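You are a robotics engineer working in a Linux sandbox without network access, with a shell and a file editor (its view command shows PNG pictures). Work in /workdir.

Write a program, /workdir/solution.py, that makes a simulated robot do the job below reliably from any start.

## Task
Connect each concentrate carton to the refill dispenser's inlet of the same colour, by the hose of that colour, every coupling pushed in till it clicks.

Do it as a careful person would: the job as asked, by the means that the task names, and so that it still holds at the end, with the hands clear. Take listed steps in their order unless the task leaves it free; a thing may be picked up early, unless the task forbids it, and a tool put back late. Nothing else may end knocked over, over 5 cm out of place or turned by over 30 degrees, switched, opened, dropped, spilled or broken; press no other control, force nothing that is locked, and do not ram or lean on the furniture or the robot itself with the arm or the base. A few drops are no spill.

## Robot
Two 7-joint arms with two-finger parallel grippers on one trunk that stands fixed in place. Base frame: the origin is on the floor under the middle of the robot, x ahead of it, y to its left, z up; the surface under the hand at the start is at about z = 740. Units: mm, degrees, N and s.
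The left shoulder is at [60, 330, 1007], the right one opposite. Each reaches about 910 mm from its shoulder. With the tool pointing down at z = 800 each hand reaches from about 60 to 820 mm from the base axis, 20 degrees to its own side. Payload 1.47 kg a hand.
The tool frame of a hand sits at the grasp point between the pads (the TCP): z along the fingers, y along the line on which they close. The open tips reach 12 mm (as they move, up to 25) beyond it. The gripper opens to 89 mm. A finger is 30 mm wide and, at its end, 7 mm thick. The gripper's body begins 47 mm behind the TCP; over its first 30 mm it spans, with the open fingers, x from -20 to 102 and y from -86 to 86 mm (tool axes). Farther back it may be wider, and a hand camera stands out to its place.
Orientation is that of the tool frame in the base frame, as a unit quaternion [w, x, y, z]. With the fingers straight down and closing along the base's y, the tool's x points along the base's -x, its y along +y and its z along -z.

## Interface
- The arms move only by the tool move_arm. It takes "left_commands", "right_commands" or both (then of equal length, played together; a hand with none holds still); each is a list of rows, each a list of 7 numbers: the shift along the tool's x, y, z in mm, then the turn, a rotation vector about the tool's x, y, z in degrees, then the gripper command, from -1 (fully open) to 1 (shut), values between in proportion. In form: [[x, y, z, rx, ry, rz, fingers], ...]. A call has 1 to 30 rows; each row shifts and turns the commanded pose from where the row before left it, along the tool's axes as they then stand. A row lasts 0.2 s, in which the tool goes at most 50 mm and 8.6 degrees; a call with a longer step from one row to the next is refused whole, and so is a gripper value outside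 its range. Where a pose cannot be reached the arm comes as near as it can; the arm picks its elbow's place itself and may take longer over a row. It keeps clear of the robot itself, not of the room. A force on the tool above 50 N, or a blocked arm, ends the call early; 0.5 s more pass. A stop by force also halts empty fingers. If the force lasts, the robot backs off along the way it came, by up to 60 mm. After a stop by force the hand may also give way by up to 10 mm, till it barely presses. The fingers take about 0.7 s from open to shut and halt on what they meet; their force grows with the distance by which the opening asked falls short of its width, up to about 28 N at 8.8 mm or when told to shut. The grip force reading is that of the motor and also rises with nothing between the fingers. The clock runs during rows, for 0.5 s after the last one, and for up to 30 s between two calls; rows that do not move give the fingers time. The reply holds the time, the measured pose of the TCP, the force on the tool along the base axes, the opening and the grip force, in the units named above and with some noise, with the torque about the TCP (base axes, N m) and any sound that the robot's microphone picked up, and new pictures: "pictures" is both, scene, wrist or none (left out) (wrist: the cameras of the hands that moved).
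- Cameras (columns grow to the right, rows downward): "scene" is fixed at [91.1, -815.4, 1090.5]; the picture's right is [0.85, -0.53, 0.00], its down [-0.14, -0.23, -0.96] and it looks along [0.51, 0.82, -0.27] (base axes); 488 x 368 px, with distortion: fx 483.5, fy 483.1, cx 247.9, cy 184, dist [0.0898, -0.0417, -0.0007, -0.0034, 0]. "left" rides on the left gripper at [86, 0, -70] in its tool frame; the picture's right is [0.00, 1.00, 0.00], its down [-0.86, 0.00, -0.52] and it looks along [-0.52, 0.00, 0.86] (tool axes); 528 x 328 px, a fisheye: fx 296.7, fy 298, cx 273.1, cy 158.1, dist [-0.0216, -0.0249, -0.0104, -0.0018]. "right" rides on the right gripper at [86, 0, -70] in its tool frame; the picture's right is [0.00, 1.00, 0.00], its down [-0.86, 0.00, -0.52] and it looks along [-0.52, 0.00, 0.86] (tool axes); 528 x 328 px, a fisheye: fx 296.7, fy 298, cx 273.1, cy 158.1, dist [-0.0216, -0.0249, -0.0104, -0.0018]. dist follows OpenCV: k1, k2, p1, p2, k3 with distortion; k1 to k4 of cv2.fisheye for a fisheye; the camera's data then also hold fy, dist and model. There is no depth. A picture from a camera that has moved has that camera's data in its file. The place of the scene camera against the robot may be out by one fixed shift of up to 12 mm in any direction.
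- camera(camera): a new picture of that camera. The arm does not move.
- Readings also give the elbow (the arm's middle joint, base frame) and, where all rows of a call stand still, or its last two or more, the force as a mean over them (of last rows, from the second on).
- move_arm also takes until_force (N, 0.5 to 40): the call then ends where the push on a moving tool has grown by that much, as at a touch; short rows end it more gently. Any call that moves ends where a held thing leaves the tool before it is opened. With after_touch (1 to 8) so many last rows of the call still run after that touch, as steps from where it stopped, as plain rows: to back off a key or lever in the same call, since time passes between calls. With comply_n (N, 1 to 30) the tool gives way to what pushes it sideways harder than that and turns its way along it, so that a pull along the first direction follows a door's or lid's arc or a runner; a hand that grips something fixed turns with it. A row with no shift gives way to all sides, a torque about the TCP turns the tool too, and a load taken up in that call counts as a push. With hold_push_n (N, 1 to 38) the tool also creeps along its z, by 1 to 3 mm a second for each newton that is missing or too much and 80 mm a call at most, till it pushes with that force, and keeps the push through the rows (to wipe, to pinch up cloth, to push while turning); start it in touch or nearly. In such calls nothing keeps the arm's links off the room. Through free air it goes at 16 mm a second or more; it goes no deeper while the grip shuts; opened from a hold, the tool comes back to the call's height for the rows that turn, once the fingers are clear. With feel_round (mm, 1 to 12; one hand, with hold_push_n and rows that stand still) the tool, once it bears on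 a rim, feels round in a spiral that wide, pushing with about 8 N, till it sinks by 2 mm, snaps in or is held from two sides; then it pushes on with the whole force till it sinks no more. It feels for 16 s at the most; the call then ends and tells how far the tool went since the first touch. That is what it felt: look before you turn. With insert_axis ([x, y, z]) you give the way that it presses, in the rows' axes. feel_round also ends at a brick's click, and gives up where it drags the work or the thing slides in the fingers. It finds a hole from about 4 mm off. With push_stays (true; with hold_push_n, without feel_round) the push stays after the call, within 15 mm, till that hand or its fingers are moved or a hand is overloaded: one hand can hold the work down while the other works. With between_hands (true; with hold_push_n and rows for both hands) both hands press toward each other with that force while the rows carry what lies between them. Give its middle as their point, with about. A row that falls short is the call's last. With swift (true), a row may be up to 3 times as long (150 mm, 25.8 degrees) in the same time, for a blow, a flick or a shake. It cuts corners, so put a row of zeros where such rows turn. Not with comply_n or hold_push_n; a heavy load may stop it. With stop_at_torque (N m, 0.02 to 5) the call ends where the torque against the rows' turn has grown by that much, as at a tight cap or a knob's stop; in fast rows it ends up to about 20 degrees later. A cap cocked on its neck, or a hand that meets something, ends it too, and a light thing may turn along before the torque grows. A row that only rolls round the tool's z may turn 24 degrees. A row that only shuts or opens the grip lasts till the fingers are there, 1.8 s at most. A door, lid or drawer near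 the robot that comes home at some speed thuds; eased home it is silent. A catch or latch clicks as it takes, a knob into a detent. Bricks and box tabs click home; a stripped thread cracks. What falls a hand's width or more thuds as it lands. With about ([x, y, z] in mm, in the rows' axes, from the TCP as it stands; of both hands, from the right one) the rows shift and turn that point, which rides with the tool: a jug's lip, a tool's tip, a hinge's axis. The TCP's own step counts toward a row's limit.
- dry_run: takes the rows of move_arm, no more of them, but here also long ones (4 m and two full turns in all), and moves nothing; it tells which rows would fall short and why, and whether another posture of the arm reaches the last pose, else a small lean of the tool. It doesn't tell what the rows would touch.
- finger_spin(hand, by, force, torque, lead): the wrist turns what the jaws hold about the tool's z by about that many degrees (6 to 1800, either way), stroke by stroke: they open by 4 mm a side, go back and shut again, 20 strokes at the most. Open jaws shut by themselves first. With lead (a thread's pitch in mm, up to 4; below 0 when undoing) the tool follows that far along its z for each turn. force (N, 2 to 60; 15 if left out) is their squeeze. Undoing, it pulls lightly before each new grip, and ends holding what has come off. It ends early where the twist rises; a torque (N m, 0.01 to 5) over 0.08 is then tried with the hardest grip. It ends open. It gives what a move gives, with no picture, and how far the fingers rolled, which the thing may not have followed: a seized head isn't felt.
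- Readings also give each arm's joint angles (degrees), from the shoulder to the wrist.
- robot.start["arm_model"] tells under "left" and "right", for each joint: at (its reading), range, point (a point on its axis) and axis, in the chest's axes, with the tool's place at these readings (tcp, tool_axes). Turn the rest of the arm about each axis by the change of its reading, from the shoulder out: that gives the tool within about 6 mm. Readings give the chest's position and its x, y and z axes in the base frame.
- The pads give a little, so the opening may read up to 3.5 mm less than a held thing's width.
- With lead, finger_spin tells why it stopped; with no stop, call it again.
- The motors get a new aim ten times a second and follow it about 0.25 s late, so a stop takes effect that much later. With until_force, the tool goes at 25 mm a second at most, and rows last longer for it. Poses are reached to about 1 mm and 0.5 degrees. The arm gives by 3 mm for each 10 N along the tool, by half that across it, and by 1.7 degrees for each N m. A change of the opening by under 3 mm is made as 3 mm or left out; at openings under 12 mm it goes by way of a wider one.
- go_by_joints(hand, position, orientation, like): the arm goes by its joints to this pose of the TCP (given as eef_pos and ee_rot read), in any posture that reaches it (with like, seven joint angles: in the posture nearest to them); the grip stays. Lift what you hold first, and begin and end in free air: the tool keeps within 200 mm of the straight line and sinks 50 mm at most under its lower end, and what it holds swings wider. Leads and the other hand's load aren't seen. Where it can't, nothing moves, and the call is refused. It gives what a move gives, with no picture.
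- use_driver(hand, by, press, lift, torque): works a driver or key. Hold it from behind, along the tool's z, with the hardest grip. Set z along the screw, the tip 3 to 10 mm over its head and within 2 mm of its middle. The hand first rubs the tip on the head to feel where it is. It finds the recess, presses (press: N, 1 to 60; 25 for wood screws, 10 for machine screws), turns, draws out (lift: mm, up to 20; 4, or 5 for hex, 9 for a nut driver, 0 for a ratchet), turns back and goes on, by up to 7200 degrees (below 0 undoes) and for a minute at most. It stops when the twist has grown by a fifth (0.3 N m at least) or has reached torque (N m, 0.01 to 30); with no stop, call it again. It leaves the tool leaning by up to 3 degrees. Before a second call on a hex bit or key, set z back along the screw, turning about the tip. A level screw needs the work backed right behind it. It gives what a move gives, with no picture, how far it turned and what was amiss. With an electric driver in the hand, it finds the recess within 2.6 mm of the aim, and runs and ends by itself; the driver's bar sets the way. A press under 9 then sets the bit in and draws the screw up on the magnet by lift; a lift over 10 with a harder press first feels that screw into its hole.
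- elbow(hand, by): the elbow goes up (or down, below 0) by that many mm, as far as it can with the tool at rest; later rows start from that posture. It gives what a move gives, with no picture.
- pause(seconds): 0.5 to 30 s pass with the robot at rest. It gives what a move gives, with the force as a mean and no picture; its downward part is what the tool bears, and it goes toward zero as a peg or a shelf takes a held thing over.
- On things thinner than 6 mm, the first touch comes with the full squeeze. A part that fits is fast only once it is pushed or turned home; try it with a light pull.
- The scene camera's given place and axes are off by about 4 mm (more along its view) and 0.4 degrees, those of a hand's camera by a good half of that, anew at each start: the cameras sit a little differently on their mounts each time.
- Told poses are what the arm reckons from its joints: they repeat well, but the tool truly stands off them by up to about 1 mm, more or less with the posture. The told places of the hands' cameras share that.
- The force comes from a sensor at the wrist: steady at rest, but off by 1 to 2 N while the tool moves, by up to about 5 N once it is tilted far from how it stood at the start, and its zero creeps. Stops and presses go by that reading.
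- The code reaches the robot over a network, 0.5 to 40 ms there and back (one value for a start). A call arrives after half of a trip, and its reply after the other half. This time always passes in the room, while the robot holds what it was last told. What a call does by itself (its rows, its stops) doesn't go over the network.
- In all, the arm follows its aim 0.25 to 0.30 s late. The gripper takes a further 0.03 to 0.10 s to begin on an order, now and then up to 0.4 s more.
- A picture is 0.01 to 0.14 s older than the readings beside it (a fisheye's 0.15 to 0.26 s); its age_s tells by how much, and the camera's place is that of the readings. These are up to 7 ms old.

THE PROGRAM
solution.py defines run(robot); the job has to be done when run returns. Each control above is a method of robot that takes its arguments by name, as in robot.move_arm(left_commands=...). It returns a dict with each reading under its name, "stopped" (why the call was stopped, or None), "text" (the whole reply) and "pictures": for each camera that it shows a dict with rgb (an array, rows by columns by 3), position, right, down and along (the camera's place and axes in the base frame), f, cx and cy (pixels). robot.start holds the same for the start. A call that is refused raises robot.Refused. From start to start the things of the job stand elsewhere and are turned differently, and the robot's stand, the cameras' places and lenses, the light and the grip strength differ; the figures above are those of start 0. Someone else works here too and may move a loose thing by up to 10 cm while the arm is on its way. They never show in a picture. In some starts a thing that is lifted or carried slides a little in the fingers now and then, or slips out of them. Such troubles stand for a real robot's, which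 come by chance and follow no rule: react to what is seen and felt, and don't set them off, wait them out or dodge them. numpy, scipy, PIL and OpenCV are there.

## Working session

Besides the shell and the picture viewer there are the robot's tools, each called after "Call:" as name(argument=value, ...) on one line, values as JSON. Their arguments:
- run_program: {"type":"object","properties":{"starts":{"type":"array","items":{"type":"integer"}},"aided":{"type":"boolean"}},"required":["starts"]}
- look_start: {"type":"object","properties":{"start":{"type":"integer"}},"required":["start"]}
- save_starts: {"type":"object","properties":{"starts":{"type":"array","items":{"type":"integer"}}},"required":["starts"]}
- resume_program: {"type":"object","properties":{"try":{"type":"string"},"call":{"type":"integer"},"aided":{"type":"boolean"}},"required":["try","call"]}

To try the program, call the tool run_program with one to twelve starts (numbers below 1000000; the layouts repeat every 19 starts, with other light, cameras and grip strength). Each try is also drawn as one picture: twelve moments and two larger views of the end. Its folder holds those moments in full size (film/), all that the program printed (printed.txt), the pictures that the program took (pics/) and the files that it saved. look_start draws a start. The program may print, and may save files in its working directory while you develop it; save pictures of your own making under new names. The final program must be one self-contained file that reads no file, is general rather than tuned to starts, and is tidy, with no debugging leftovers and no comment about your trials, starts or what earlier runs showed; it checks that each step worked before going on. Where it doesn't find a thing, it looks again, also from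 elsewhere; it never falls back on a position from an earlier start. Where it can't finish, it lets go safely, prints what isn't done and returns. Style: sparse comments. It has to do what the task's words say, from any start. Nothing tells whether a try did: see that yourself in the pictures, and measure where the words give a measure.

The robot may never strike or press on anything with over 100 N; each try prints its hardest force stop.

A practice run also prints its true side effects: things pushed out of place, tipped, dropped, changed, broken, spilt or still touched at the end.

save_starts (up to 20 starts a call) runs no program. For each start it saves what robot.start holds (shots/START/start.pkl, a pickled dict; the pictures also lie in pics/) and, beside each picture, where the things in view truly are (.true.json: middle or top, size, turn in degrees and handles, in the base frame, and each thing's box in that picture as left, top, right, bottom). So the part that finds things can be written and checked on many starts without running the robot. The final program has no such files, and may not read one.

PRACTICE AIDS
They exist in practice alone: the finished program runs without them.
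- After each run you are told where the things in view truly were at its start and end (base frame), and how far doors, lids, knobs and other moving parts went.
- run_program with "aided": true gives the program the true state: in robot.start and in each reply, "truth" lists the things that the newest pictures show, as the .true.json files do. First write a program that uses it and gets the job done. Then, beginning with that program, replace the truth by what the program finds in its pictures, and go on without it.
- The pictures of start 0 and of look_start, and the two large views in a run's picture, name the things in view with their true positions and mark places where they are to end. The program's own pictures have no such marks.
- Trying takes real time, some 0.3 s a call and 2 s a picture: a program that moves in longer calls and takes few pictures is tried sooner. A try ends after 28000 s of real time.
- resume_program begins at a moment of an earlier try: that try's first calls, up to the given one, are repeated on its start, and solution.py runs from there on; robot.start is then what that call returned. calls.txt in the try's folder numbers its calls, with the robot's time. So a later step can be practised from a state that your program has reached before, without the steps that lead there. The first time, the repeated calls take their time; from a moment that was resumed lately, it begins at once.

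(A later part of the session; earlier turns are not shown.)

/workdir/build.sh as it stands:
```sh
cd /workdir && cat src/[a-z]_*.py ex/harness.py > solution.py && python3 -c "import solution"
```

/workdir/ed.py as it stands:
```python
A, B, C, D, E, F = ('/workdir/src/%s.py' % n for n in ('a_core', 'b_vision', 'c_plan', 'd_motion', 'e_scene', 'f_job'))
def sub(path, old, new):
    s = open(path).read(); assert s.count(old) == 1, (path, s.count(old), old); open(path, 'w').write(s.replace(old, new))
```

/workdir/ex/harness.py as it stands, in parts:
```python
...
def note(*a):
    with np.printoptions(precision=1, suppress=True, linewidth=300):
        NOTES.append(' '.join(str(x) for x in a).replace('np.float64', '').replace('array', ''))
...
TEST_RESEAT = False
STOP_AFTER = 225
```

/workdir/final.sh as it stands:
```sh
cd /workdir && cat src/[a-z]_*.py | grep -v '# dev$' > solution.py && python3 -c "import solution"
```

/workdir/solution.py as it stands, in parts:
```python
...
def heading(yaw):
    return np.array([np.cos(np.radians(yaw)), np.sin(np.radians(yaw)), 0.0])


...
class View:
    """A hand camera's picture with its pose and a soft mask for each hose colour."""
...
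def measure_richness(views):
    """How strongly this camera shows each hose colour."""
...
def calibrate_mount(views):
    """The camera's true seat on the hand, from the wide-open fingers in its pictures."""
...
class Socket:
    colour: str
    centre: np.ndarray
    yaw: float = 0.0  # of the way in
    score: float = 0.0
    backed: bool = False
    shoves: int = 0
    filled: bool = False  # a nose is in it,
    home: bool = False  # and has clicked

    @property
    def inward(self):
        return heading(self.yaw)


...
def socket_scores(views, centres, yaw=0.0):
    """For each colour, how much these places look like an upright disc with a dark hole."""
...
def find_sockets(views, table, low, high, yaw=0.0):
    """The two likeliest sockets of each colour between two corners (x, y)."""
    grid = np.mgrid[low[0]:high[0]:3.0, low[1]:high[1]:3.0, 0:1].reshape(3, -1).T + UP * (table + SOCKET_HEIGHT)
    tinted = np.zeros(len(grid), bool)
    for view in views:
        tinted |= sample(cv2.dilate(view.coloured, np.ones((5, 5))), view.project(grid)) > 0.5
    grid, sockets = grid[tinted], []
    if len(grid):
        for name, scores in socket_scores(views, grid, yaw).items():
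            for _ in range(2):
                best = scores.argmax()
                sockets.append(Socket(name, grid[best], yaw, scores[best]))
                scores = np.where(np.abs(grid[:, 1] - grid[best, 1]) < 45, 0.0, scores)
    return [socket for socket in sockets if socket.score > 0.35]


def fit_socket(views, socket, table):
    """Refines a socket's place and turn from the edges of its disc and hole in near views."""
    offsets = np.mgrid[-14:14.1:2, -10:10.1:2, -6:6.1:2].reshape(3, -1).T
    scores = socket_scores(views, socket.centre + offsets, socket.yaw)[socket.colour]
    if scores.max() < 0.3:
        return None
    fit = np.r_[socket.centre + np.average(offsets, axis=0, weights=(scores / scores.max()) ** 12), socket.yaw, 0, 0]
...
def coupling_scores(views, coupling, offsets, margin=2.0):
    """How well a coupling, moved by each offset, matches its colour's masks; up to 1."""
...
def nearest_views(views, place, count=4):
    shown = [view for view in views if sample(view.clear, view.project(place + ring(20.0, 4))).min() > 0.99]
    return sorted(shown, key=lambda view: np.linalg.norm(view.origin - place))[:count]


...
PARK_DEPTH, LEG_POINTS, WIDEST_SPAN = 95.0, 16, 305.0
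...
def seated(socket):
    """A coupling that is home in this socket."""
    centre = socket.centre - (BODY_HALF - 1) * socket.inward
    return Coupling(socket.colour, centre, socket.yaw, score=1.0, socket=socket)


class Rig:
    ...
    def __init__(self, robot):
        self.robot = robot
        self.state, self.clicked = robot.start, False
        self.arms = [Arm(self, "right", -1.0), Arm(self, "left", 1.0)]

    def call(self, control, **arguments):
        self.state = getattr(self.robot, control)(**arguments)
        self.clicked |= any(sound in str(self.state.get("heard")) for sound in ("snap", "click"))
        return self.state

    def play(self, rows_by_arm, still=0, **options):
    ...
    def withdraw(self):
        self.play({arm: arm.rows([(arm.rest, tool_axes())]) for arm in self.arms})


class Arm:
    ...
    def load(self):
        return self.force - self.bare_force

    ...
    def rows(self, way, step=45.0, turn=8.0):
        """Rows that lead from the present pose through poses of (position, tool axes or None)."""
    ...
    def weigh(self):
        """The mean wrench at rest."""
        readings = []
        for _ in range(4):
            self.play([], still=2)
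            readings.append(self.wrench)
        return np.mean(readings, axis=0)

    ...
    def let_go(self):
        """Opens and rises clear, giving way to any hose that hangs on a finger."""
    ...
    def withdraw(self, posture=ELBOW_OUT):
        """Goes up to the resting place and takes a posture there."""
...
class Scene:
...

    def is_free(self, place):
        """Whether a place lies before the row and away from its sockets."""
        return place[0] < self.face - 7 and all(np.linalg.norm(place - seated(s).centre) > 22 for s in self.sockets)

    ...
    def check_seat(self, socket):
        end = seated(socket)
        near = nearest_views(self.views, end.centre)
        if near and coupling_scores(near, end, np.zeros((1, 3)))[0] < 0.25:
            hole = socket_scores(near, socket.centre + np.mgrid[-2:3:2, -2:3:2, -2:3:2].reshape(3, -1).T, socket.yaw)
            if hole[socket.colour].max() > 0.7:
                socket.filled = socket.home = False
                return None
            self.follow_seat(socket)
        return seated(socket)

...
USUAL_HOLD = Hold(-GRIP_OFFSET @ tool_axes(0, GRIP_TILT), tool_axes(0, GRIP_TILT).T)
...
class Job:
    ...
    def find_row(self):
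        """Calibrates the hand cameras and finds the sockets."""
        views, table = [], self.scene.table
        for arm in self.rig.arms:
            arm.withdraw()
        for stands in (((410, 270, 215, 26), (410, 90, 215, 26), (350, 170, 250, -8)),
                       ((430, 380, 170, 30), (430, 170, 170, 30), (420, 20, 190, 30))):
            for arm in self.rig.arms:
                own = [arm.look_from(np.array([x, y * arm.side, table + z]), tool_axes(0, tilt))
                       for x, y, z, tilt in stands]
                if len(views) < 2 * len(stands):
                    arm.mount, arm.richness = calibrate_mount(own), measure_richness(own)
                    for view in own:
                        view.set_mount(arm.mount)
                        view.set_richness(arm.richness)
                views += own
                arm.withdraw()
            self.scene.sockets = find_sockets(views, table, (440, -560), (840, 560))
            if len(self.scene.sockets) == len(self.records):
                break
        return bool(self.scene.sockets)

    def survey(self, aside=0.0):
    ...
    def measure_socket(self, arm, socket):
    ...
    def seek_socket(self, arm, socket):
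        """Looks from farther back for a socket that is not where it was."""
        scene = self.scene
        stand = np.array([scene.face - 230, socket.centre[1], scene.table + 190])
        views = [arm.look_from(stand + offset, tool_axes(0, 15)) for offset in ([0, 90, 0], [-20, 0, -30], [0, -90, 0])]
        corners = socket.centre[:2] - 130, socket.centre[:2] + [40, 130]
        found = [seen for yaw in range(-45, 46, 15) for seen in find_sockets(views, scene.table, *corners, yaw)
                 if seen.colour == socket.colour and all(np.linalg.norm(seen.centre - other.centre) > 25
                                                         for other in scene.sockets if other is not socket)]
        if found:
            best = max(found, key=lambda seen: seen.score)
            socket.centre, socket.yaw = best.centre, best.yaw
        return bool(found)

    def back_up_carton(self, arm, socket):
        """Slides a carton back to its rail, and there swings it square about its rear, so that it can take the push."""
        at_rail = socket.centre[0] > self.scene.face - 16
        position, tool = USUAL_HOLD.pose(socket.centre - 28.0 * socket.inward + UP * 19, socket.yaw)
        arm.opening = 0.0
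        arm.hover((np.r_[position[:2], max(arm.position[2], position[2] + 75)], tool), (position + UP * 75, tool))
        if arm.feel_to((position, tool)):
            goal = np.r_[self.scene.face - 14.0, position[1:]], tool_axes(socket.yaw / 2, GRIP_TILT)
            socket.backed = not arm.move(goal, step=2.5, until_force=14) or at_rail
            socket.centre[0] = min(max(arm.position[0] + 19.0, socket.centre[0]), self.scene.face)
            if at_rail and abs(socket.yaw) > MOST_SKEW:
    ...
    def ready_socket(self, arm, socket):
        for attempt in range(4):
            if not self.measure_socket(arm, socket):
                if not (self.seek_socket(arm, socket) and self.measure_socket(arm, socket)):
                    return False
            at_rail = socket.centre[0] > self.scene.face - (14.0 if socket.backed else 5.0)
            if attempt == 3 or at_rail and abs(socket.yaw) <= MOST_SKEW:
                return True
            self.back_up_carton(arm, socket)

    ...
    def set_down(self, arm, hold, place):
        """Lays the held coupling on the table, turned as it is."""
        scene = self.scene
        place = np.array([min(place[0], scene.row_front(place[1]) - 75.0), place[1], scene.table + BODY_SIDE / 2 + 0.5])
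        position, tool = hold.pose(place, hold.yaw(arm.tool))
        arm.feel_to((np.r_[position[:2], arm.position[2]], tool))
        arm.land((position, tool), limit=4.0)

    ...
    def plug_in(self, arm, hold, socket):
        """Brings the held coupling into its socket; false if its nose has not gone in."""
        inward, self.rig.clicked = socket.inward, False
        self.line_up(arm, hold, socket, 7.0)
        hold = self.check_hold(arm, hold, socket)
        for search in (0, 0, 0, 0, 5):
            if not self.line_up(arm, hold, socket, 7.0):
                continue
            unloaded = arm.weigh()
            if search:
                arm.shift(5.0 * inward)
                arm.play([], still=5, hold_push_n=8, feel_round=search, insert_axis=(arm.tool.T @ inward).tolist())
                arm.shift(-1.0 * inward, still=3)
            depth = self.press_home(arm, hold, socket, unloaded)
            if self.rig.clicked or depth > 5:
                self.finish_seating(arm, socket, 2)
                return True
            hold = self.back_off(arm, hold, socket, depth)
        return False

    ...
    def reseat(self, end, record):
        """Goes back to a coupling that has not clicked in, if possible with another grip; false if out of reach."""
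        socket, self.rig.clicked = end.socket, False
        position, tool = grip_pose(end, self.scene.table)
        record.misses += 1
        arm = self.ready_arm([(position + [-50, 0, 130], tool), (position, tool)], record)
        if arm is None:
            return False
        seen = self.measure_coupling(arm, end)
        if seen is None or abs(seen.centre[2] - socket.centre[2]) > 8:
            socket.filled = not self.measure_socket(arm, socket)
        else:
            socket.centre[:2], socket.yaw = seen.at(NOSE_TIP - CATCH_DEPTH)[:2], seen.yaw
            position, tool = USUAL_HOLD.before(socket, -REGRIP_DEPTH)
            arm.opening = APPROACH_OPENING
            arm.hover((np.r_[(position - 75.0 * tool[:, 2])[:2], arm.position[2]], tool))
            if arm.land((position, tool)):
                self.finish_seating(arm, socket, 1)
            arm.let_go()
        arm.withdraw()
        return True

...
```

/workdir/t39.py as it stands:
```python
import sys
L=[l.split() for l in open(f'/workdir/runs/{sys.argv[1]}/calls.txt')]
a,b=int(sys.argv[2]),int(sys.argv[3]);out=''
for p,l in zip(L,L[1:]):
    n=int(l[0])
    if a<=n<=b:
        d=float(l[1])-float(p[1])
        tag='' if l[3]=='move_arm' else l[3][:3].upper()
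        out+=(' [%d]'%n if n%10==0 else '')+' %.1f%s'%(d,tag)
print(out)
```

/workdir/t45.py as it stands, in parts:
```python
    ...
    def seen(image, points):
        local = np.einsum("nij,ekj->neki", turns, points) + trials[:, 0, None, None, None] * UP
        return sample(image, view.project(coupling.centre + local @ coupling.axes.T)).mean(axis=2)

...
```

View /workdir/v/a.png

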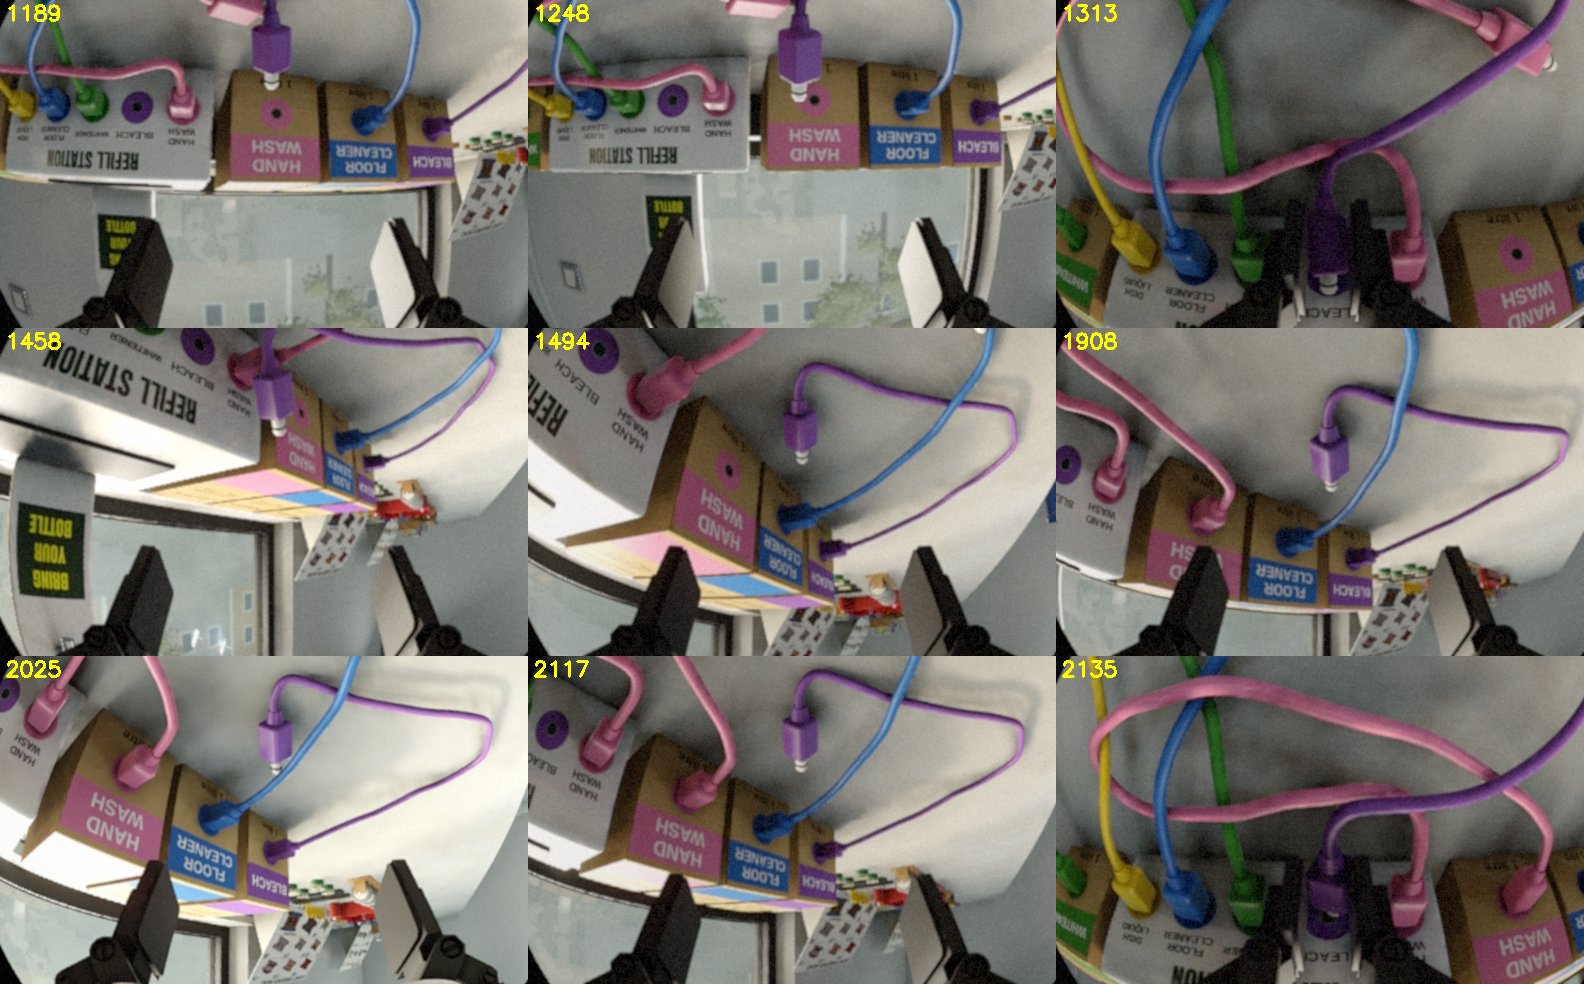

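```bash
cd /workdir && python3 - <<'E'
from ed import *
sub(B, """    score: float = 0.0
    backed: bool = False
""", """    score: float = 0.0
    station: float = None  # an inlet's place along the dispenser's face
    backed: bool = False
""")
sub(B, """    return [socket for socket in sockets if socket.score > 0.35]
""", """    return [socket for socket in sockets if socket.score > 0.35]


def mark_inlets(sockets):
    \"\"\"The dispenser's inlets are the sockets that stand close together.\"\"\"
    for socket in sockets:
        if any(np.linalg.norm(socket.centre - other.centre) < 55 for other in sockets if other is not socket):
            socket.station = float(socket.centre[1])
""")
sub(D, """        self.state, self.clicked = robot.start, False
""", """        self.state, self.clicked, self.jolted = robot.start, False, False
""")
sub(D, """for sound in ("snap", "click"))
""", """for sound in ("snap", "click"))
        self.jolted |= "passed its limit" in str(self.state.get("stopped"))
""")
sub(E, """    def is_free(self, place):
""", """    def body_of(self, socket):
        \"\"\"The sockets that move with this one, itself among them.\"\"\"
        return [socket] if socket.station is None else [other for other in self.sockets if other.station is not None]

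    def follow_dispenser(self, socket):
        \"\"\"An inlet that has just been measured tells where the others are, should the dispenser have been moved.\"\"\"
        for other in self.body_of(socket):
            if other is not socket:
                place = socket.centre + (other.station - socket.station) * heading(socket.yaw + 90.0)
                if np.linalg.norm(place - other.centre) > 9:
                    note("   inlet moved", other.colour, other.centre, place)  # dev
                    other.centre, other.yaw = place, socket.yaw

    def is_free(self, place):
""")
sub(E, "np.mgrid[-2:3:2, -2:3:2, -2:3:2]", "np.mgrid[-6:7:2, -6:7:2, -2:3:2]")
sub(F, """            if len(self.scene.sockets) == len(self.records):
                break
""", """            if len(self.scene.sockets) == len(self.records):
                break
        mark_inlets(self.scene.sockets)
""")
sub(F, """        found = [seen for yaw in range(-45, 46, 15) for seen in find_sockets(views, scene.table, *corners, yaw)
                 if seen.colour == socket.colour and all(np.linalg.norm(seen.centre - other.centre) > 25
                                                         for other in scene.sockets if other is not socket)]
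""", """        others = [other.centre for other in scene.sockets if other not in scene.body_of(socket)]
        found = [seen for yaw in range(-45, 46, 15) for seen in find_sockets(views, scene.table, *corners, yaw)
                 if seen.colour == socket.colour and all(np.linalg.norm(seen.centre - other) > 25 for other in others)]
        note("   sought", socket.colour, socket.centre, [(s.centre, s.yaw, round(float(s.score), 2)) for s in found])  # dev
""")
sub(F, """        return bool(found)

    def back_up_carton""", """        return bool(found)

    def locate_socket(self, arm, socket):
        \"\"\"Measures an empty socket where it was, or else wherever it is found; false if its hole is not seen.\"\"\"
        before = socket.centre, socket.yaw
        if self.measure_socket(arm, socket) or self.seek_socket(arm, socket) and self.measure_socket(arm, socket):
            self.scene.follow_dispenser(socket)
            return True
        socket.centre, socket.yaw = before
        return False

    def back_up_carton""")
sub(F, """            if not self.measure_socket(arm, socket):
                if not (self.seek_socket(arm, socket) and self.measure_socket(arm, socket)):
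                    return False
""", """            if not self.locate_socket(arm, socket):
                return False
""")
sub(F, """            socket.filled = not self.measure_socket(arm, socket)
""", """            socket.filled = not self.locate_socket(arm, socket)
""")
sub(F, '''        """Brings the held coupling into its socket; false if its nose has not gone in."""
        inward, self.rig.clicked = socket.inward, False
''', '''        """Brings the held coupling into its socket; false if its nose has not gone in or the hand has been jolted."""
        inward, self.rig.clicked, self.rig.jolted = socket.inward, False, False
''')
sub(F, """            unloaded = arm.weigh()
            if search:
""", """            unloaded = arm.weigh()
            if self.rig.jolted:
                break
            if search:
""")
E
sh final.sh && awk 'length>120' solution.py | wc -l; diff solution_047.py solution.py | grep -c '^[<>]'; cat runs/048_start217/pics/003_right.json | head -c 900; ls runs/048_start217/pics | sort -n | head -30 | tr '\n' ' '
```

```text
0
52
{"position": [302.3, -271.8, 979.9], "right": [0.0009, 1.0, -0.0011], "down": [0.5418, 0.0004, 0.8405], "along": [0.8405, -0.0014, -0.5418], "f": 296.7, "cx": 273.1, "cy": 158.1, "fy": 298.0, "dist": [-0.0216, -0.0249, -0.0104, -0.0018], "model": "fisheye", "age_s": 0.217}000_left.json 000_left.png 000_right.json 000_right.png 000_scene.json 000_scene.png 003_right.json 003_right.png 005_right.json 005_right.png 006_right.json 006_right.png 009_left.json 009_left.png 010_left.json 010_left.png 012_left.json 012_left.png 015_left.json 015_left.png 015_right.json 015_right.png 016_left.json 016_left.png 016_right.json 016_right.png 018_left.json 018_left.png 018_right.json 018_right.png 
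```

```bash
cd /workdir && cat > t49.py <<'E'
import json,glob,sys,pickle
from solution import *
np.set_printoptions(precision=2,suppress=True,linewidth=200)
def pics(run):
    out=[]
    for f in glob.glob(f'runs/{run}/pics/*.json'):
        n,h=f.split('/')[-1][:-5].split('_')[:2]
        if h!='scene' and int(n)>0 and not f.endswith('true.json'): out.append((int(n),h,f))
    return sorted(out)
def view(f,m=np.zeros(6),k=np.ones(5)):
    j=json.load(open(f)); j['rgb']=cv2.imread(f[:-4]+'png')[...,::-1]
    r,d,a=(np.array(j[q]) for q in('right','down','along'))
    x=-0.856*d-0.517*a;z=-0.517*d+0.856*a
    u,_,vt=np.linalg.svd(np.stack([x,r,z],1))
    return View(j,np.array(j['position'])-86*x+70*z,u@vt,88.7,m,k)
def setup(run):
    P=pics(run);M={};V=[]
    for h in('right','left'):
        F=[f for n,g,f in P if g==h][:3];own=[view(f) for f in F]
        M[h]=calibrate_mount(own),measure_richness(own);V+=[view(f,*M[h]) for f in F]
    return P,M,find_sockets(V,740.,(440,-560),(840,560))
if __name__=='__main__':
  for run in sys.argv[1:]:
    P,M,S=setup(run);mark_inlets(S);V=[view(f,*M[h]) for n,h,f in P[-8:]];rows=[]
    for s in S:
        e=seated(s);near=nearest_views(V,e.centre)
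        rows.append([coupling_scores(near,e,np.zeros((1,3)))[0]]+[socket_scores(near,s.centre+np.mgrid[-w:w+1:2,-w:w+1:2,-2:3:2].reshape(3,-1).T)[s.colour].max() for w in(2,6)])
    r=np.array(rows);print(run,'inlets',sum(s.station is not None for s in S),'min coupling %.2f'%r[:,0].min(),'max hole',r[:,1:].max(0))
E
python3 t49.py 047_start210 047_start211 047_start212 047_start213 047_start214 048_start215 048_start216 048_start218 048_start219
python3 - <<'E'
import sys; sys.path.insert(0,'/workdir')
from t49 import *
P,M,S=setup('048_start217')
open('ex/resume217.py','w').write('''

def _resumed(self):
    for arm in self.rig.arms:
        arm.mount, arm.richness = map(np.array, %r[arm.name])
    self.scene.sockets = [Socket(c, np.array(p)) for c, p in %r]
    mark_inlets(self.scene.sockets)
    for s in self.scene.sockets:
        if s.colour == "yellow" and s.station is not None: s.filled = s.home = True
    arm = self.rig.arms[1]; arm.opening = 0.0
    socket = [s for s in self.scene.sockets if s.colour == "purple" and s.station is not None][0]
    self.set_down(arm, USUAL_HOLD, socket.centre - PARK_DEPTH * socket.inward)
    arm.let_go(); arm.withdraw()
    return True
Job.find_row = _resumed
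STOP_AFTER = 10 ** 6
''' % ({h:(m.tolist(),k.tolist()) for h,(m,k) in M.items()},[(s.colour,s.centre.tolist()) for s in S]))
print([(s.colour,s.centre.tolist()) for s in S])
E
sed -i 's/^STOP_AFTER = 225/STOP_AFTER = 10 ** 6/' ex/harness.py; sh build.sh && cat ex/resume217.py >> solution.py && python3 -c "import solution"
```

```text
047_start210 inlets 5 min coupling 0.00 max hole [0.29 0.49]
047_start211 inlets 5 min coupling 0.34 max hole [0.38 0.38]
047_start212 inlets 5 min coupling 0.33 max hole [0.28 0.4 ]
047_start213 inlets 5 min coupling 0.37 max hole [0.2  0.38]
047_start214 inlets 5 min coupling 0.32 max hole [0.21 0.4 ]
048_start215 inlets 5 min coupling 0.12 max hole [0.19 0.44]
048_start216 inlets 5 min coupling 0.41 max hole [0.38 0.46]
048_start218 inlets 5 min coupling 0.41 max hole [0.2  0.52]
048_start219 inlets 5 min coupling 0.18 max hole [0.2  0.45]
[('pink', [548.0, 73.0, 780.0]), ('pink', [548.0, 154.0, 780.0]), ('purple', [539.0, 334.0, 780.0]), ('purple', [548.0, 34.0, 780.0]), ('blue', [551.0, -47.0, 780.0]), ('blue', [548.0, 241.0, 780.0]), ('green', [548.0, -167.0, 780.0]), ('green', [551.0, -8.0, 780.0]), ('yellow', [545.0, -257.0, 780.0]), ('yellow', [548.0, -86.0, 780.0])]
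```

Call:
resume_program(try="048_start217", call=132, aided=true)

```text
start 217: the program ran to its end; ended at 4033 s after 1395 calls; force stops 2, the hardest at 147 N; side effects: refill dispenser was pushed out of place; picture: runs/055_start217/film.png
truly, at the start (base frame, mm): purple hose middle [293.0, 211.0, 745.0]; purple hose coupling middle [435.0, 216.0, 749.0], turned -105.0 degrees; purple hose coupling middle [409.0, 126.0, 749.0], turned -111.0 degrees; blue hose middle [280.0, 247.0, 748.0]; blue hose coupling middle [326.0, 395.0, 750.0], turned -31.0 degrees; blue hose coupling middle [417.0, 294.0, 750.0], turned -54.0 degrees; pink hose middle [341.0, -1.0, 747.0]; pink hose coupling middle [472.0, 66.0, 749.0], turned -77.0 degrees; pink hose coupling middle [473.0, -11.0, 749.0], turned -76.0 degrees; green hose middle [319.0, -298.0, 744.0]; green hose coupling middle [458.0, -269.0, 749.0], turned -62.0 degrees; green hose coupling middle [420.0, -199.0, 749.0], turned -62.0 degrees; yellow hose middle [301.0, -108.0, 746.0]; yellow hose coupling middle [441.0, -149.0, 749.0], turned -93.0 degrees; yellow hose coupling middle [431.0, -88.0, 750.0], turned -99.0 degrees; whitener carton middle [632.0, -165.0, 790.0], turned -90.0 degrees
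truly, at the end (base frame, mm): purple hose middle [281.0, 135.0, 744.0]; purple hose coupling middle [409.0, 91.0, 749.0], turned -120.0 degrees; purple hose coupling middle [388.0, 43.0, 749.0], turned -118.0 degrees; blue hose middle [260.0, 155.0, 746.0]; blue hose coupling middle [396.0, 202.0, 749.0], turned -84.0 degrees; blue hose coupling middle [380.0, 178.0, 749.0], turned -64.0 degrees; pink hose middle [292.0, 108.0, 754.0]; pink hose coupling middle [284.0, 245.0, 751.0], turned -25.0 degrees; pink hose coupling middle [360.0, 232.0, 751.0], turned -20.0 degrees; green hose middle [285.0, -369.0, 739.0]; green hose coupling middle [415.0, -306.0, 750.0], turned -40.0 degrees; green hose coupling middle [308.0, -211.0, 749.0], turned -23.0 degrees; yellow hose middle [379.0, -31.0, 748.0]; yellow hose coupling middle [416.0, -163.0, 749.0], turned -138.0 degrees; yellow hose coupling middle [540.0, -61.0, 772.0], turned -93.0 degrees; bleach carton middle [624.0, 338.0, 790.0], turned -89.0 degrees
Not done: 2 of the pink hose's two couplings not clicked in.
Not done: 2 of the purple hose's two couplings not clicked in.
Not done: 2 of the blue hose's two couplings not clicked in.
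Not done: 2 of the green hose's two couplings not clicked in.
Not done: 1 of the yellow hose's two couplings not clicked in.
```

```bash
cd /workdir && sh final.sh; d=$(ls -d runs/* | tail -1); echo $d; grep -vE "^plan|^   coupling|^   entry|^   in hand" $d/notes.txt | cut -c1-190 | head -120
```

```text
runs/055_start217
   stop 3 ('left', ([441.1,  34.3, 772.3]), ([-0.6,  0.8,  1.3])) stopped in row 13 (left hand): the force on the tool changed by as muc
   seat doubtful yellow [548. -86. 780.] -0.002229849486003598 0.21106172
survey 13 pi(83,204,0)35/1.0/30 pi(25,14,0)-1/1.0/30 pu(92,31,0)-14/1.0/30 pu(72,184,0)9/1.0/30 bl(127,230,2)53/1.0/30 bl(188,290,2)63/1.0/30 gr(129,-201,1)28/1.0/30 gr(91,-272,2)26/0.9/30 y
-- 14 left blue [420.5 230.2 751. ] 54 plug [539. -47. 780.]
   socket blue [551. -47. 780.] None
   sought blue [551. -47. 780.] [(([553., -30., 780.]), -45, 0.59), (([559., -30., 780.]), -30, 0.62), (([559., -30., 780.]), -15, 0.61), (([556., -30., 780.]), 0, 0.6), (([559., -30., 780.]
   socket blue [559. -30. 780.] None
FAILED pick
   seat doubtful yellow [548. -86. 780.] -0.0004611798808450255 0.21724951
survey 35 pi(25,14,0)-2/1.0/30 pi(83,204,1)34/1.0/30 pu(92,31,0)-14/1.0/30 pu(72,184,0)9/0.9/30 bl(188,290,1)63/1.0/30 bl(127,230,1)53/1.0/30 gr(129,-201,1)28/1.0/30 gr(91,-272,2)25/0.9/30 y
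-- 36 right blue [420.7 230.4 751. ] 54 plug [539. -47. 780.]
   socket blue [551. -47. 780.] None
   sought blue [551. -47. 780.] [(([553., -33., 780.]), -45, 0.61), (([553., -33., 780.]), -30, 0.57), (([559., -30., 780.]), -15, 0.56), (([559., -33., 780.]), 0, 0.53), (([559., -33., 780.
   socket blue [553. -33. 780.] None
FAILED pick
   seat doubtful yellow [548. -86. 780.] 0.006848840125574157 0.25888628
survey 57 pi(83,203,0)35/1.0/30 pi(26,14,0)-2/1.0/30 pu(93,31,0)-14/1.0/30 pu(72,184,0)9/0.9/30 bl(127,230,1)53/1.0/30 bl(188,290,1)64/1.0/30 gr(130,-201,2)28/1.0/30 gr(92,-271,2)25/0.9/30 y
-- 59 right green [ 455.8 -271.6  751.6] 26 park [ 453. -317.  749.]
   seat doubtful yellow [548. -86. 780.] 0.010132186473008026 0.23250943
survey 85 pi(83,204,1)34/1.0/30 pi(26,13,0)-2/1.0/30 pu(92,31,0)-14/1.0/30 pu(72,184,0)9/0.9/30 bl(127,229,2)53/1.0/30 bl(188,290,2)64/1.0/30 gr(130,-202,2)26/1.0/30 gr(95,-319,2)4/0.9/30 ye
-- 86 right green [ 417.3 -202.2  751.5] 26 plug [539.  -8. 780.]
   socket green [551.  -8. 780.] None
   sought green [551.  -8. 780.] [(([550.,   6., 780.]), -45, 0.52), (([550.,   6., 780.]), -30, 0.53), (([553.,   6., 780.]), -15, 0.5), (([559.,   6., 780.]), 0, 0.5), (([559.,   6., 780.]
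   socket green [550.   6. 780.] None
FAILED pick
   seat doubtful yellow [548. -86. 780.] 0.008137563214163547 0.22853816
survey 107 pi(83,204,0)34/1.0/30 pi(26,14,0)-2/1.0/30 pu(93,31,0)-14/1.0/30 pu(72,184,0)9/0.9/30 bl(127,230,2)53/1.0/30 bl(188,290,2)64/1.0/30 gr(130,-202,2)26/1.0/30 gr(95,-319,2)4/0.9/30 y
-- 108 left green [ 417.4 -202.2  751.4] 26 plug [539.  -8. 780.]
   socket green [551.  -8. 780.] None
   sought green [551.  -8. 780.] [(([550.,   6., 780.]), -45, 0.61), (([550.,   6., 780.]), -30, 0.59), (([553.,   6., 780.]), -15, 0.55), (([553.,   6., 780.]), 0, 0.53), (([553.,   9., 780
   socket green [550.   6. 780.] None
FAILED pick
   seat doubtful yellow [548. -86. 780.] 0.007969309743942582 0.21508648
survey 129 pi(84,204,1)34/1.0/30 pi(25,13,0)-2/1.0/30 pu(92,31,-1)-14/1.0/30 pu(72,184,0)9/1.0/30 bl(127,230,2)53/1.0/30 bl(188,290,1)63/1.0/30 gr(130,-202,2)26/1.0/30 gr(96,-318,3)5/0.9/30 
-- 130 right green [ 417.3 -202.2  752. ] 26 plug [539.  -8. 780.]
   socket green [551.  -8. 780.] None
   sought green [551.  -8. 780.] [(([553.,   6., 780.]), -45, 0.51), (([559.,   9., 780.]), -30, 0.52), (([559.,   6., 780.]), -15, 0.5), (([559.,   6., 780.]), 0, 0.48), (([553.,   6., 780.
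   socket green [559.   9. 780.] None
FAILED pick
   seat doubtful yellow [548. -86. 780.] 0.011513032067232316 0.2542074
survey 151 pi(83,204,0)35/1.0/30 pi(26,13,0)-2/1.0/30 pu(92,31,0)-14/1.0/30 pu(72,184,0)9/1.0/30 bl(127,230,2)53/1.0/30 bl(188,290,1)63/1.0/30 gr(130,-202,2)25/1.0/30 gr(95,-319,2)4/0.9/30 y
-- 152 left pink [521.8  13.9 748.8] -3 park [453.   91.3 749. ]
   stop 154 ('left', ([515.2,  16.8, 904.9]), ([-12.7,   8.1,  11.4])) stopped in row 4 (left hand): the force on the tool passed its limit a
   back out [-24.5   0.    0. ]
   seat doubtful yellow [548. -86. 780.] 0.00604431576787212 0.23412986
survey 179 pi(116,189,0)45/1.0/30 pi(82,117,-1)37/1.0/30 pu(98,31,-1)-16/1.0/30 pu(73,172,0)3/0.9/30 bl(128,228,2)53/1.0/30 bl(187,290,2)62/1.0/30 gr(130,-202,3)26/1.0/30 gr(95,-319,3)4/0.9/
-- 180 left purple [449.9  31.9 747.9] -17 plug [536.  34. 780.]
   socket purple [548.  34. 780.] None
   sought purple [548.  34. 780.] [(([550.,  48., 780.]), -45, 0.58), (([556.,  48., 780.]), -30, 0.59), (([433., 162., 780.]), -30, 0.4), (([556.,  48., 780.]), -15, 0.59), (([553.,  48., 7
   socket purple [550.  48. 780.] None
FAILED pick
   stop 192 ('left', ([541.3, -25.5, 883.6]), ([-1.4, -0.9,  0.3])) stopped in row 2 (left hand): the force on the tool changed by as much
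   hooked [-0.8 -1.3  0.4]
   seat doubtful yellow [548. -86. 780.] -0.002885770984808089 0.223686
survey 204 pi(82,117,-1)37/1.0/30 pi(115,189,0)45/1.0/30 pu(98,32,0)-16/1.0/30 pu(72,172,0)3/1.0/30 bl(187,290,2)63/1.0/30 bl(127,228,1)53/1.0/30 gr(130,-202,2)25/1.0/30 gr(95,-319,1)3/0.9/3
-- 205 right purple [449.5  32.  748.8] -17 plug [536.  34. 780.]
   socket purple [548.  34. 780.] None
   sought purple [548.  34. 780.] [(([553.,  48., 780.]), -45, 0.62), (([553.,  48., 780.]), -30, 0.59), (([556.,  48., 780.]), -15, 0.56), (([556.,  48., 780.]), 0, 0.57), (([553.,  48., 78
   socket purple [553.  48. 780.] None
FAILED pick
   seat doubtful yellow [548. -86. 780.] -0.0034496224613465186 0.20950831
survey 226 pi(82,117,-1)37/1.0/30 pi(115,189,-1)45/1.0/30 pu(98,32,0)-16/1.0/30 pu(72,172,0)4/1.0/30 bl(128,228,2)53/1.0/30 bl(187,289,2)62/0.9/30 gr(130,-202,1)26/1.0/30 gr(95,-319,1)4/0.9/
-- 227 left pink [432.2 189.7 747.7] 46 park [453.  378.6 749. ]
   stop 235 ('left', ([440.4, 196.5, 775. ]), ([ 0.3, -0.4,  0.8])) stopped in row 12 (left hand): the force on the tool changed by as muc
   stop 244 ('left', ([438.7, 379.1, 774.6]), ([-0.1, -0.8,  0.5])) stopped in row 11 (left hand): the force on the tool changed by as muc
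   seat doubtful yellow [548. -86. 780.] -0.003010456754754225 0.24341212
survey 254 pi(102,321,0)45/1.0/30 pi(5,38,-1)-23/1.0/30 pu(75,157,0)-7/0.9/30 pu(86,49,0)-12/0.7/30 bl(127,229,2)52/1.0/30 bl(186,289,2)59/1.0/30 gr(130,-202,2)26/1.0/30 gr(95,-319,2)4/0.9/3
   pinch cost 5.7
-- tug 255 left pink [542.9  38.3 747. ] [497.7  60.8 767. ] [-35.9  54.2   0. ]
   pinch 5.2
   seat doubtful yellow [548. -86. 780.] -0.0030309386873605348 0.20500432
survey 272 pi(38,126,-1)13/1.0/30 pi(113,268,0)38/1.0/30 pu(85,48,0)-14/1.0/30 pu(75,157,0)-7/1.0/30 bl(127,229,2)53/1.0/30 bl(185,289,2)59/1.0/30 gr(130,-202,2)25/0.9/30 gr(95,-319,2)3/0.9/
-- 273 left pink [434.9 268.8 749. ] 39 park [453.  378.6 749. ]
   seat doubtful yellow [548. -86. 780.] -0.0011962633934424018 0.22718315
survey 298 pi(109,279,0)35/1.0/30 pi(24,116,0)8/1.0/30 pu(75,157,0)-6/1.0/30 pu(86,48,0)-13/0.7/30 bl(134,219,2)59/1.0/30 bl(168,273,1)48/1.0/30 gr(130,-202,2)26/1.0/30 gr(95,-319,2)4/0.9/30
-- 299 left pink [523.3 116.4 748.4] 8 park [453.  272.8 749. ]
   back out [-35.3   0.    0. ]
   stop 315 ('left', ([437.8, 272.5, 787.7]), ([ 0.9, -0.8, -0.1])) stopped in row 6 (left hand): the force on the tool changed by as much
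   seat doubtful yellow [548. -86. 780.] -0.002854715510308949 0.22142713
survey 325 pi(69,263,0)47/1.0/30 pi(129,283,0)37/1.0/30 pu(75,157,0)-5/1.0/30 pu(86,48,0)-15/0.5/30 bl(131,219,1)55/1.0/30 bl(168,273,0)48/1.0/30 gr(129,-201,2)26/1.0/30 gr(95,-319,2)5/0.9/3
-- 326 right yellow [303.4 -92.3 744.1] -106 park [ 453.  -120.4  749. ]
   seat doubtful yellow [548. -86. 780.] -0.003796626353534887 0.20277451
survey 351 pi(154,244,0)48/1.0/30 pi(109,200,1)55/1.0/30 pu(86,48,0)-14/1.0/30 pu(75,157,0)-5/1.0/30 bl(131,219,2)56/1.0/30 bl(168,273,1)48/1.0/30 gr(130,-202,2)26/1.0/30 gr(95,-319,2)4/0.9/
-- 352 left purple [461.8  48.1 748.2] -15 plug [536.  34. 780.]
   socket purple [548.  34. 780.] None
   sought purple [548.  34. 780.] [(([550.,  48., 780.]), -45, 0.63), (([550.,  48., 780.]), -30, 0.62), (([430., 150., 780.]), -30, 0.42), (([550.,  48., 780.]), -15, 0.6), (([553.,  48., 7
   socket purple [550.  48. 780.] None
FAILED pick
   seat doubtful yellow [548. -86. 780.] -0.003879244579782831 0.2428981
survey 373 pi(154,244,0)48/1.0/30 pi(108,200,0)55/1.0/30 pu(86,48,-1)-14/1.0/30 pu(75,157,0)-5/1.0/30 bl(168,273,1)48/1.0/30 bl(131,219,1)55/1.0/30 gr(130,-202,2)26/1.0/30 gr(95,-319,1)4/0.9
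-- 374 right yellow [ 462.5 -131.1  750.5] -32 park [ 453.  -165.8  749. ]
   seat doubtful yellow [548. -86. 780.] -0.0036480816603240707 0.21718235
survey 400 pi(168,219,0)50/1.0/30 pi(118,180,0)58/1.0/30 pu(76,156,0)-4/1.0/30 pu(86,48,0)-14/1.0/30 bl(131,219,1)56/1.0/30 bl(168,273,0)48/1.0/30 gr(130,-202,2)25/1.0/30 gr(95,-319,2)5/0.9/
-- 401 left blue [379.7 273.6 749.6] 48 park [453.  287.9 749. ]
   seat doubtful yellow [548. -86. 780.] -0.0037538032913310387 0.1964098
survey 426 pi(169,218,0)50/1.0/30 pi(105,177,0)49/0.9/30 pu(94,39,0)-30/1.0/30 pu(68,141,0)-21/0.9/30 bl(76,218,2)37/1.0/30 bl(98,292,0)31/0.9/30 gr(130,-202,1)26/1.0/30 gr(95,-319,2)4/0.9/3
-- 427 left purple [479.9 141.7 748.4] -22 plug [536.  34. 780.]
   socket purple [548.  34. 780.] None
   sought purple [548.  34. 780.] [(([550.,  48., 780.]), -45, 0.62), (([442., 135., 780.]), -45, 0.48), (([550.,  48., 780.]), -30, 0.59), (([436., 138., 780.]), -30, 0.43), (([550.,  48., 
   socket purple [550.  48. 780.] None
FAILED pick
   seat doubtful yellow [548. -86. 780.] -0.0033982337306839726 0.19384164
survey 448 pi(169,218,0)50/1.0/30 pi(105,177,0)50/1.0/30 pu(95,39,0)-30/1.0/30 pu(68,141,0)-21/0.9/30 bl(76,218,1)36/1.0/30 bl(99,292,1)32/1.0/30 gr(130,-202,2)25/1.0/30 gr(95,-319,2)4/0.9/3
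-- 449 right purple [479.6 141.8 749.1] -21 plug [536.  34. 780.]
   socket purple [548.  34. 780.] None
   sought purple [548.  34. 780.] [(([553.,  45., 780.]), -45, 0.53), (([553.,  45., 780.]), -30, 0.54), (([439., 138., 780.]), -30, 0.38), (([559.,  48., 780.]), -15, 0.54), (([559.,  48., 
   socket purple [559.  48. 780.] None
FAILED pick
   seat doubtful yellow [548. -86. 780.] -0.0036105953289718895 0.2643946
survey 470 pi(169,218,0)50/1.0/30 pi(105,177,0)49/0.9/30 pu(95,39,0)-30/1.0/30 pu(68,141,0)-21/0.9/30 bl(76,218,2)35/1.0/30 bl(98,292,1)32/0.9/30 gr(130,-202,2)25/1.0/30 gr(95,-319,2)4/0.9/3
-- 471 left purple [479.9 141.5 748.6] -21 plug [536.  34. 780.]
   socket purple [548.  34. 780.] None
   sought purple [548.  34. 780.] [(([550.,  48., 780.]), -45, 0.62), (([442., 135., 780.]), -45, 0.43), (([550.,  48., 780.]), -30, 0.61), (([436., 138., 780.]), -30, 0.42), (([550.,  48., 
   socket purple [550.  48. 780.] None
FAILED pick
   seat doubtful yellow [548. -86. 780.] -0.0031896560114117313 0.22944438
survey 492 pi(169,218,0)50/1.0/30 pi(105,177,0)49/1.0/30 pu(94,39,-1)-30/1.0/30 pu(67,141,0)-20/0.9/30 bl(76,218,2)36/1.0/30 bl(98,292,0)32/1.0/30 gr(130,-202,2)25/1.0/30 gr(96,-319,2)4/0.9/
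   pinch cost 4.6
-- tug 494 left purple [480.1 141.8 748.3] [392.  187.4 766.5] [-38.1 -12.1   0. ]
   pinch 5.6
```

```bash
cd /workdir && for f in runs/0[2-4]*/notes.txt; do n=$(grep -c "^   socket .* None" $f); [ $n -gt 0 ] && echo $f $n; done; echo "all measures: $(cat runs/0[2-4]*/notes.txt | grep -c '^   socket ')"; python3 t39.py 048_start217 215 280; grep -c "losses" src/f_job.py; python3 - <<'E'
import pickle
L=pickle.load(open('/workdir/runs/055_start217/log.pkl','rb'))
for i,(n,k,r) in enumerate(L):
    if 'passed its limit' in str(r.get('stopped')): print(i,r['stopped'][:110])
E
```

```text
runs/020_start77/notes.txt 1
runs/026_start137/notes.txt 8
all measures: 542
 1.1 2.0 2.0 2.0 1.1 [220] 3.4 4.0 2.3 2.5 2.3 3.3 4.5DRY 2.5 2.0 2.1 [230] 2.2 2.0 1.1 2.0 2.0 2.0 1.1 3.4 3.8 2.3 [240] 2.5 2.3 3.4 4.2DRY 3.0 2.8 2.1 2.0 2.1 1.2 [250] 2.0 2.0 2.0 1.1 2.6 1.3GO_ 3.0 2.3 2.6 2.3 [260] 3.3 5.4DRY 3.6 2.4 2.7 1.4 1.4 2.0 1.4 1.4 [270] 4.9 1.8 1.0 2.6 3.8 2.3 2.5 2.3 3.3 5.2DRY [280] 3.4
0
0 stopped in row 2 (left hand): the force on the tool passed its limit at 147 N (the readings are from after the
153 stopped in row 4 (left hand): the force on the tool passed its limit at 50 N (the readings are from after the 
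```

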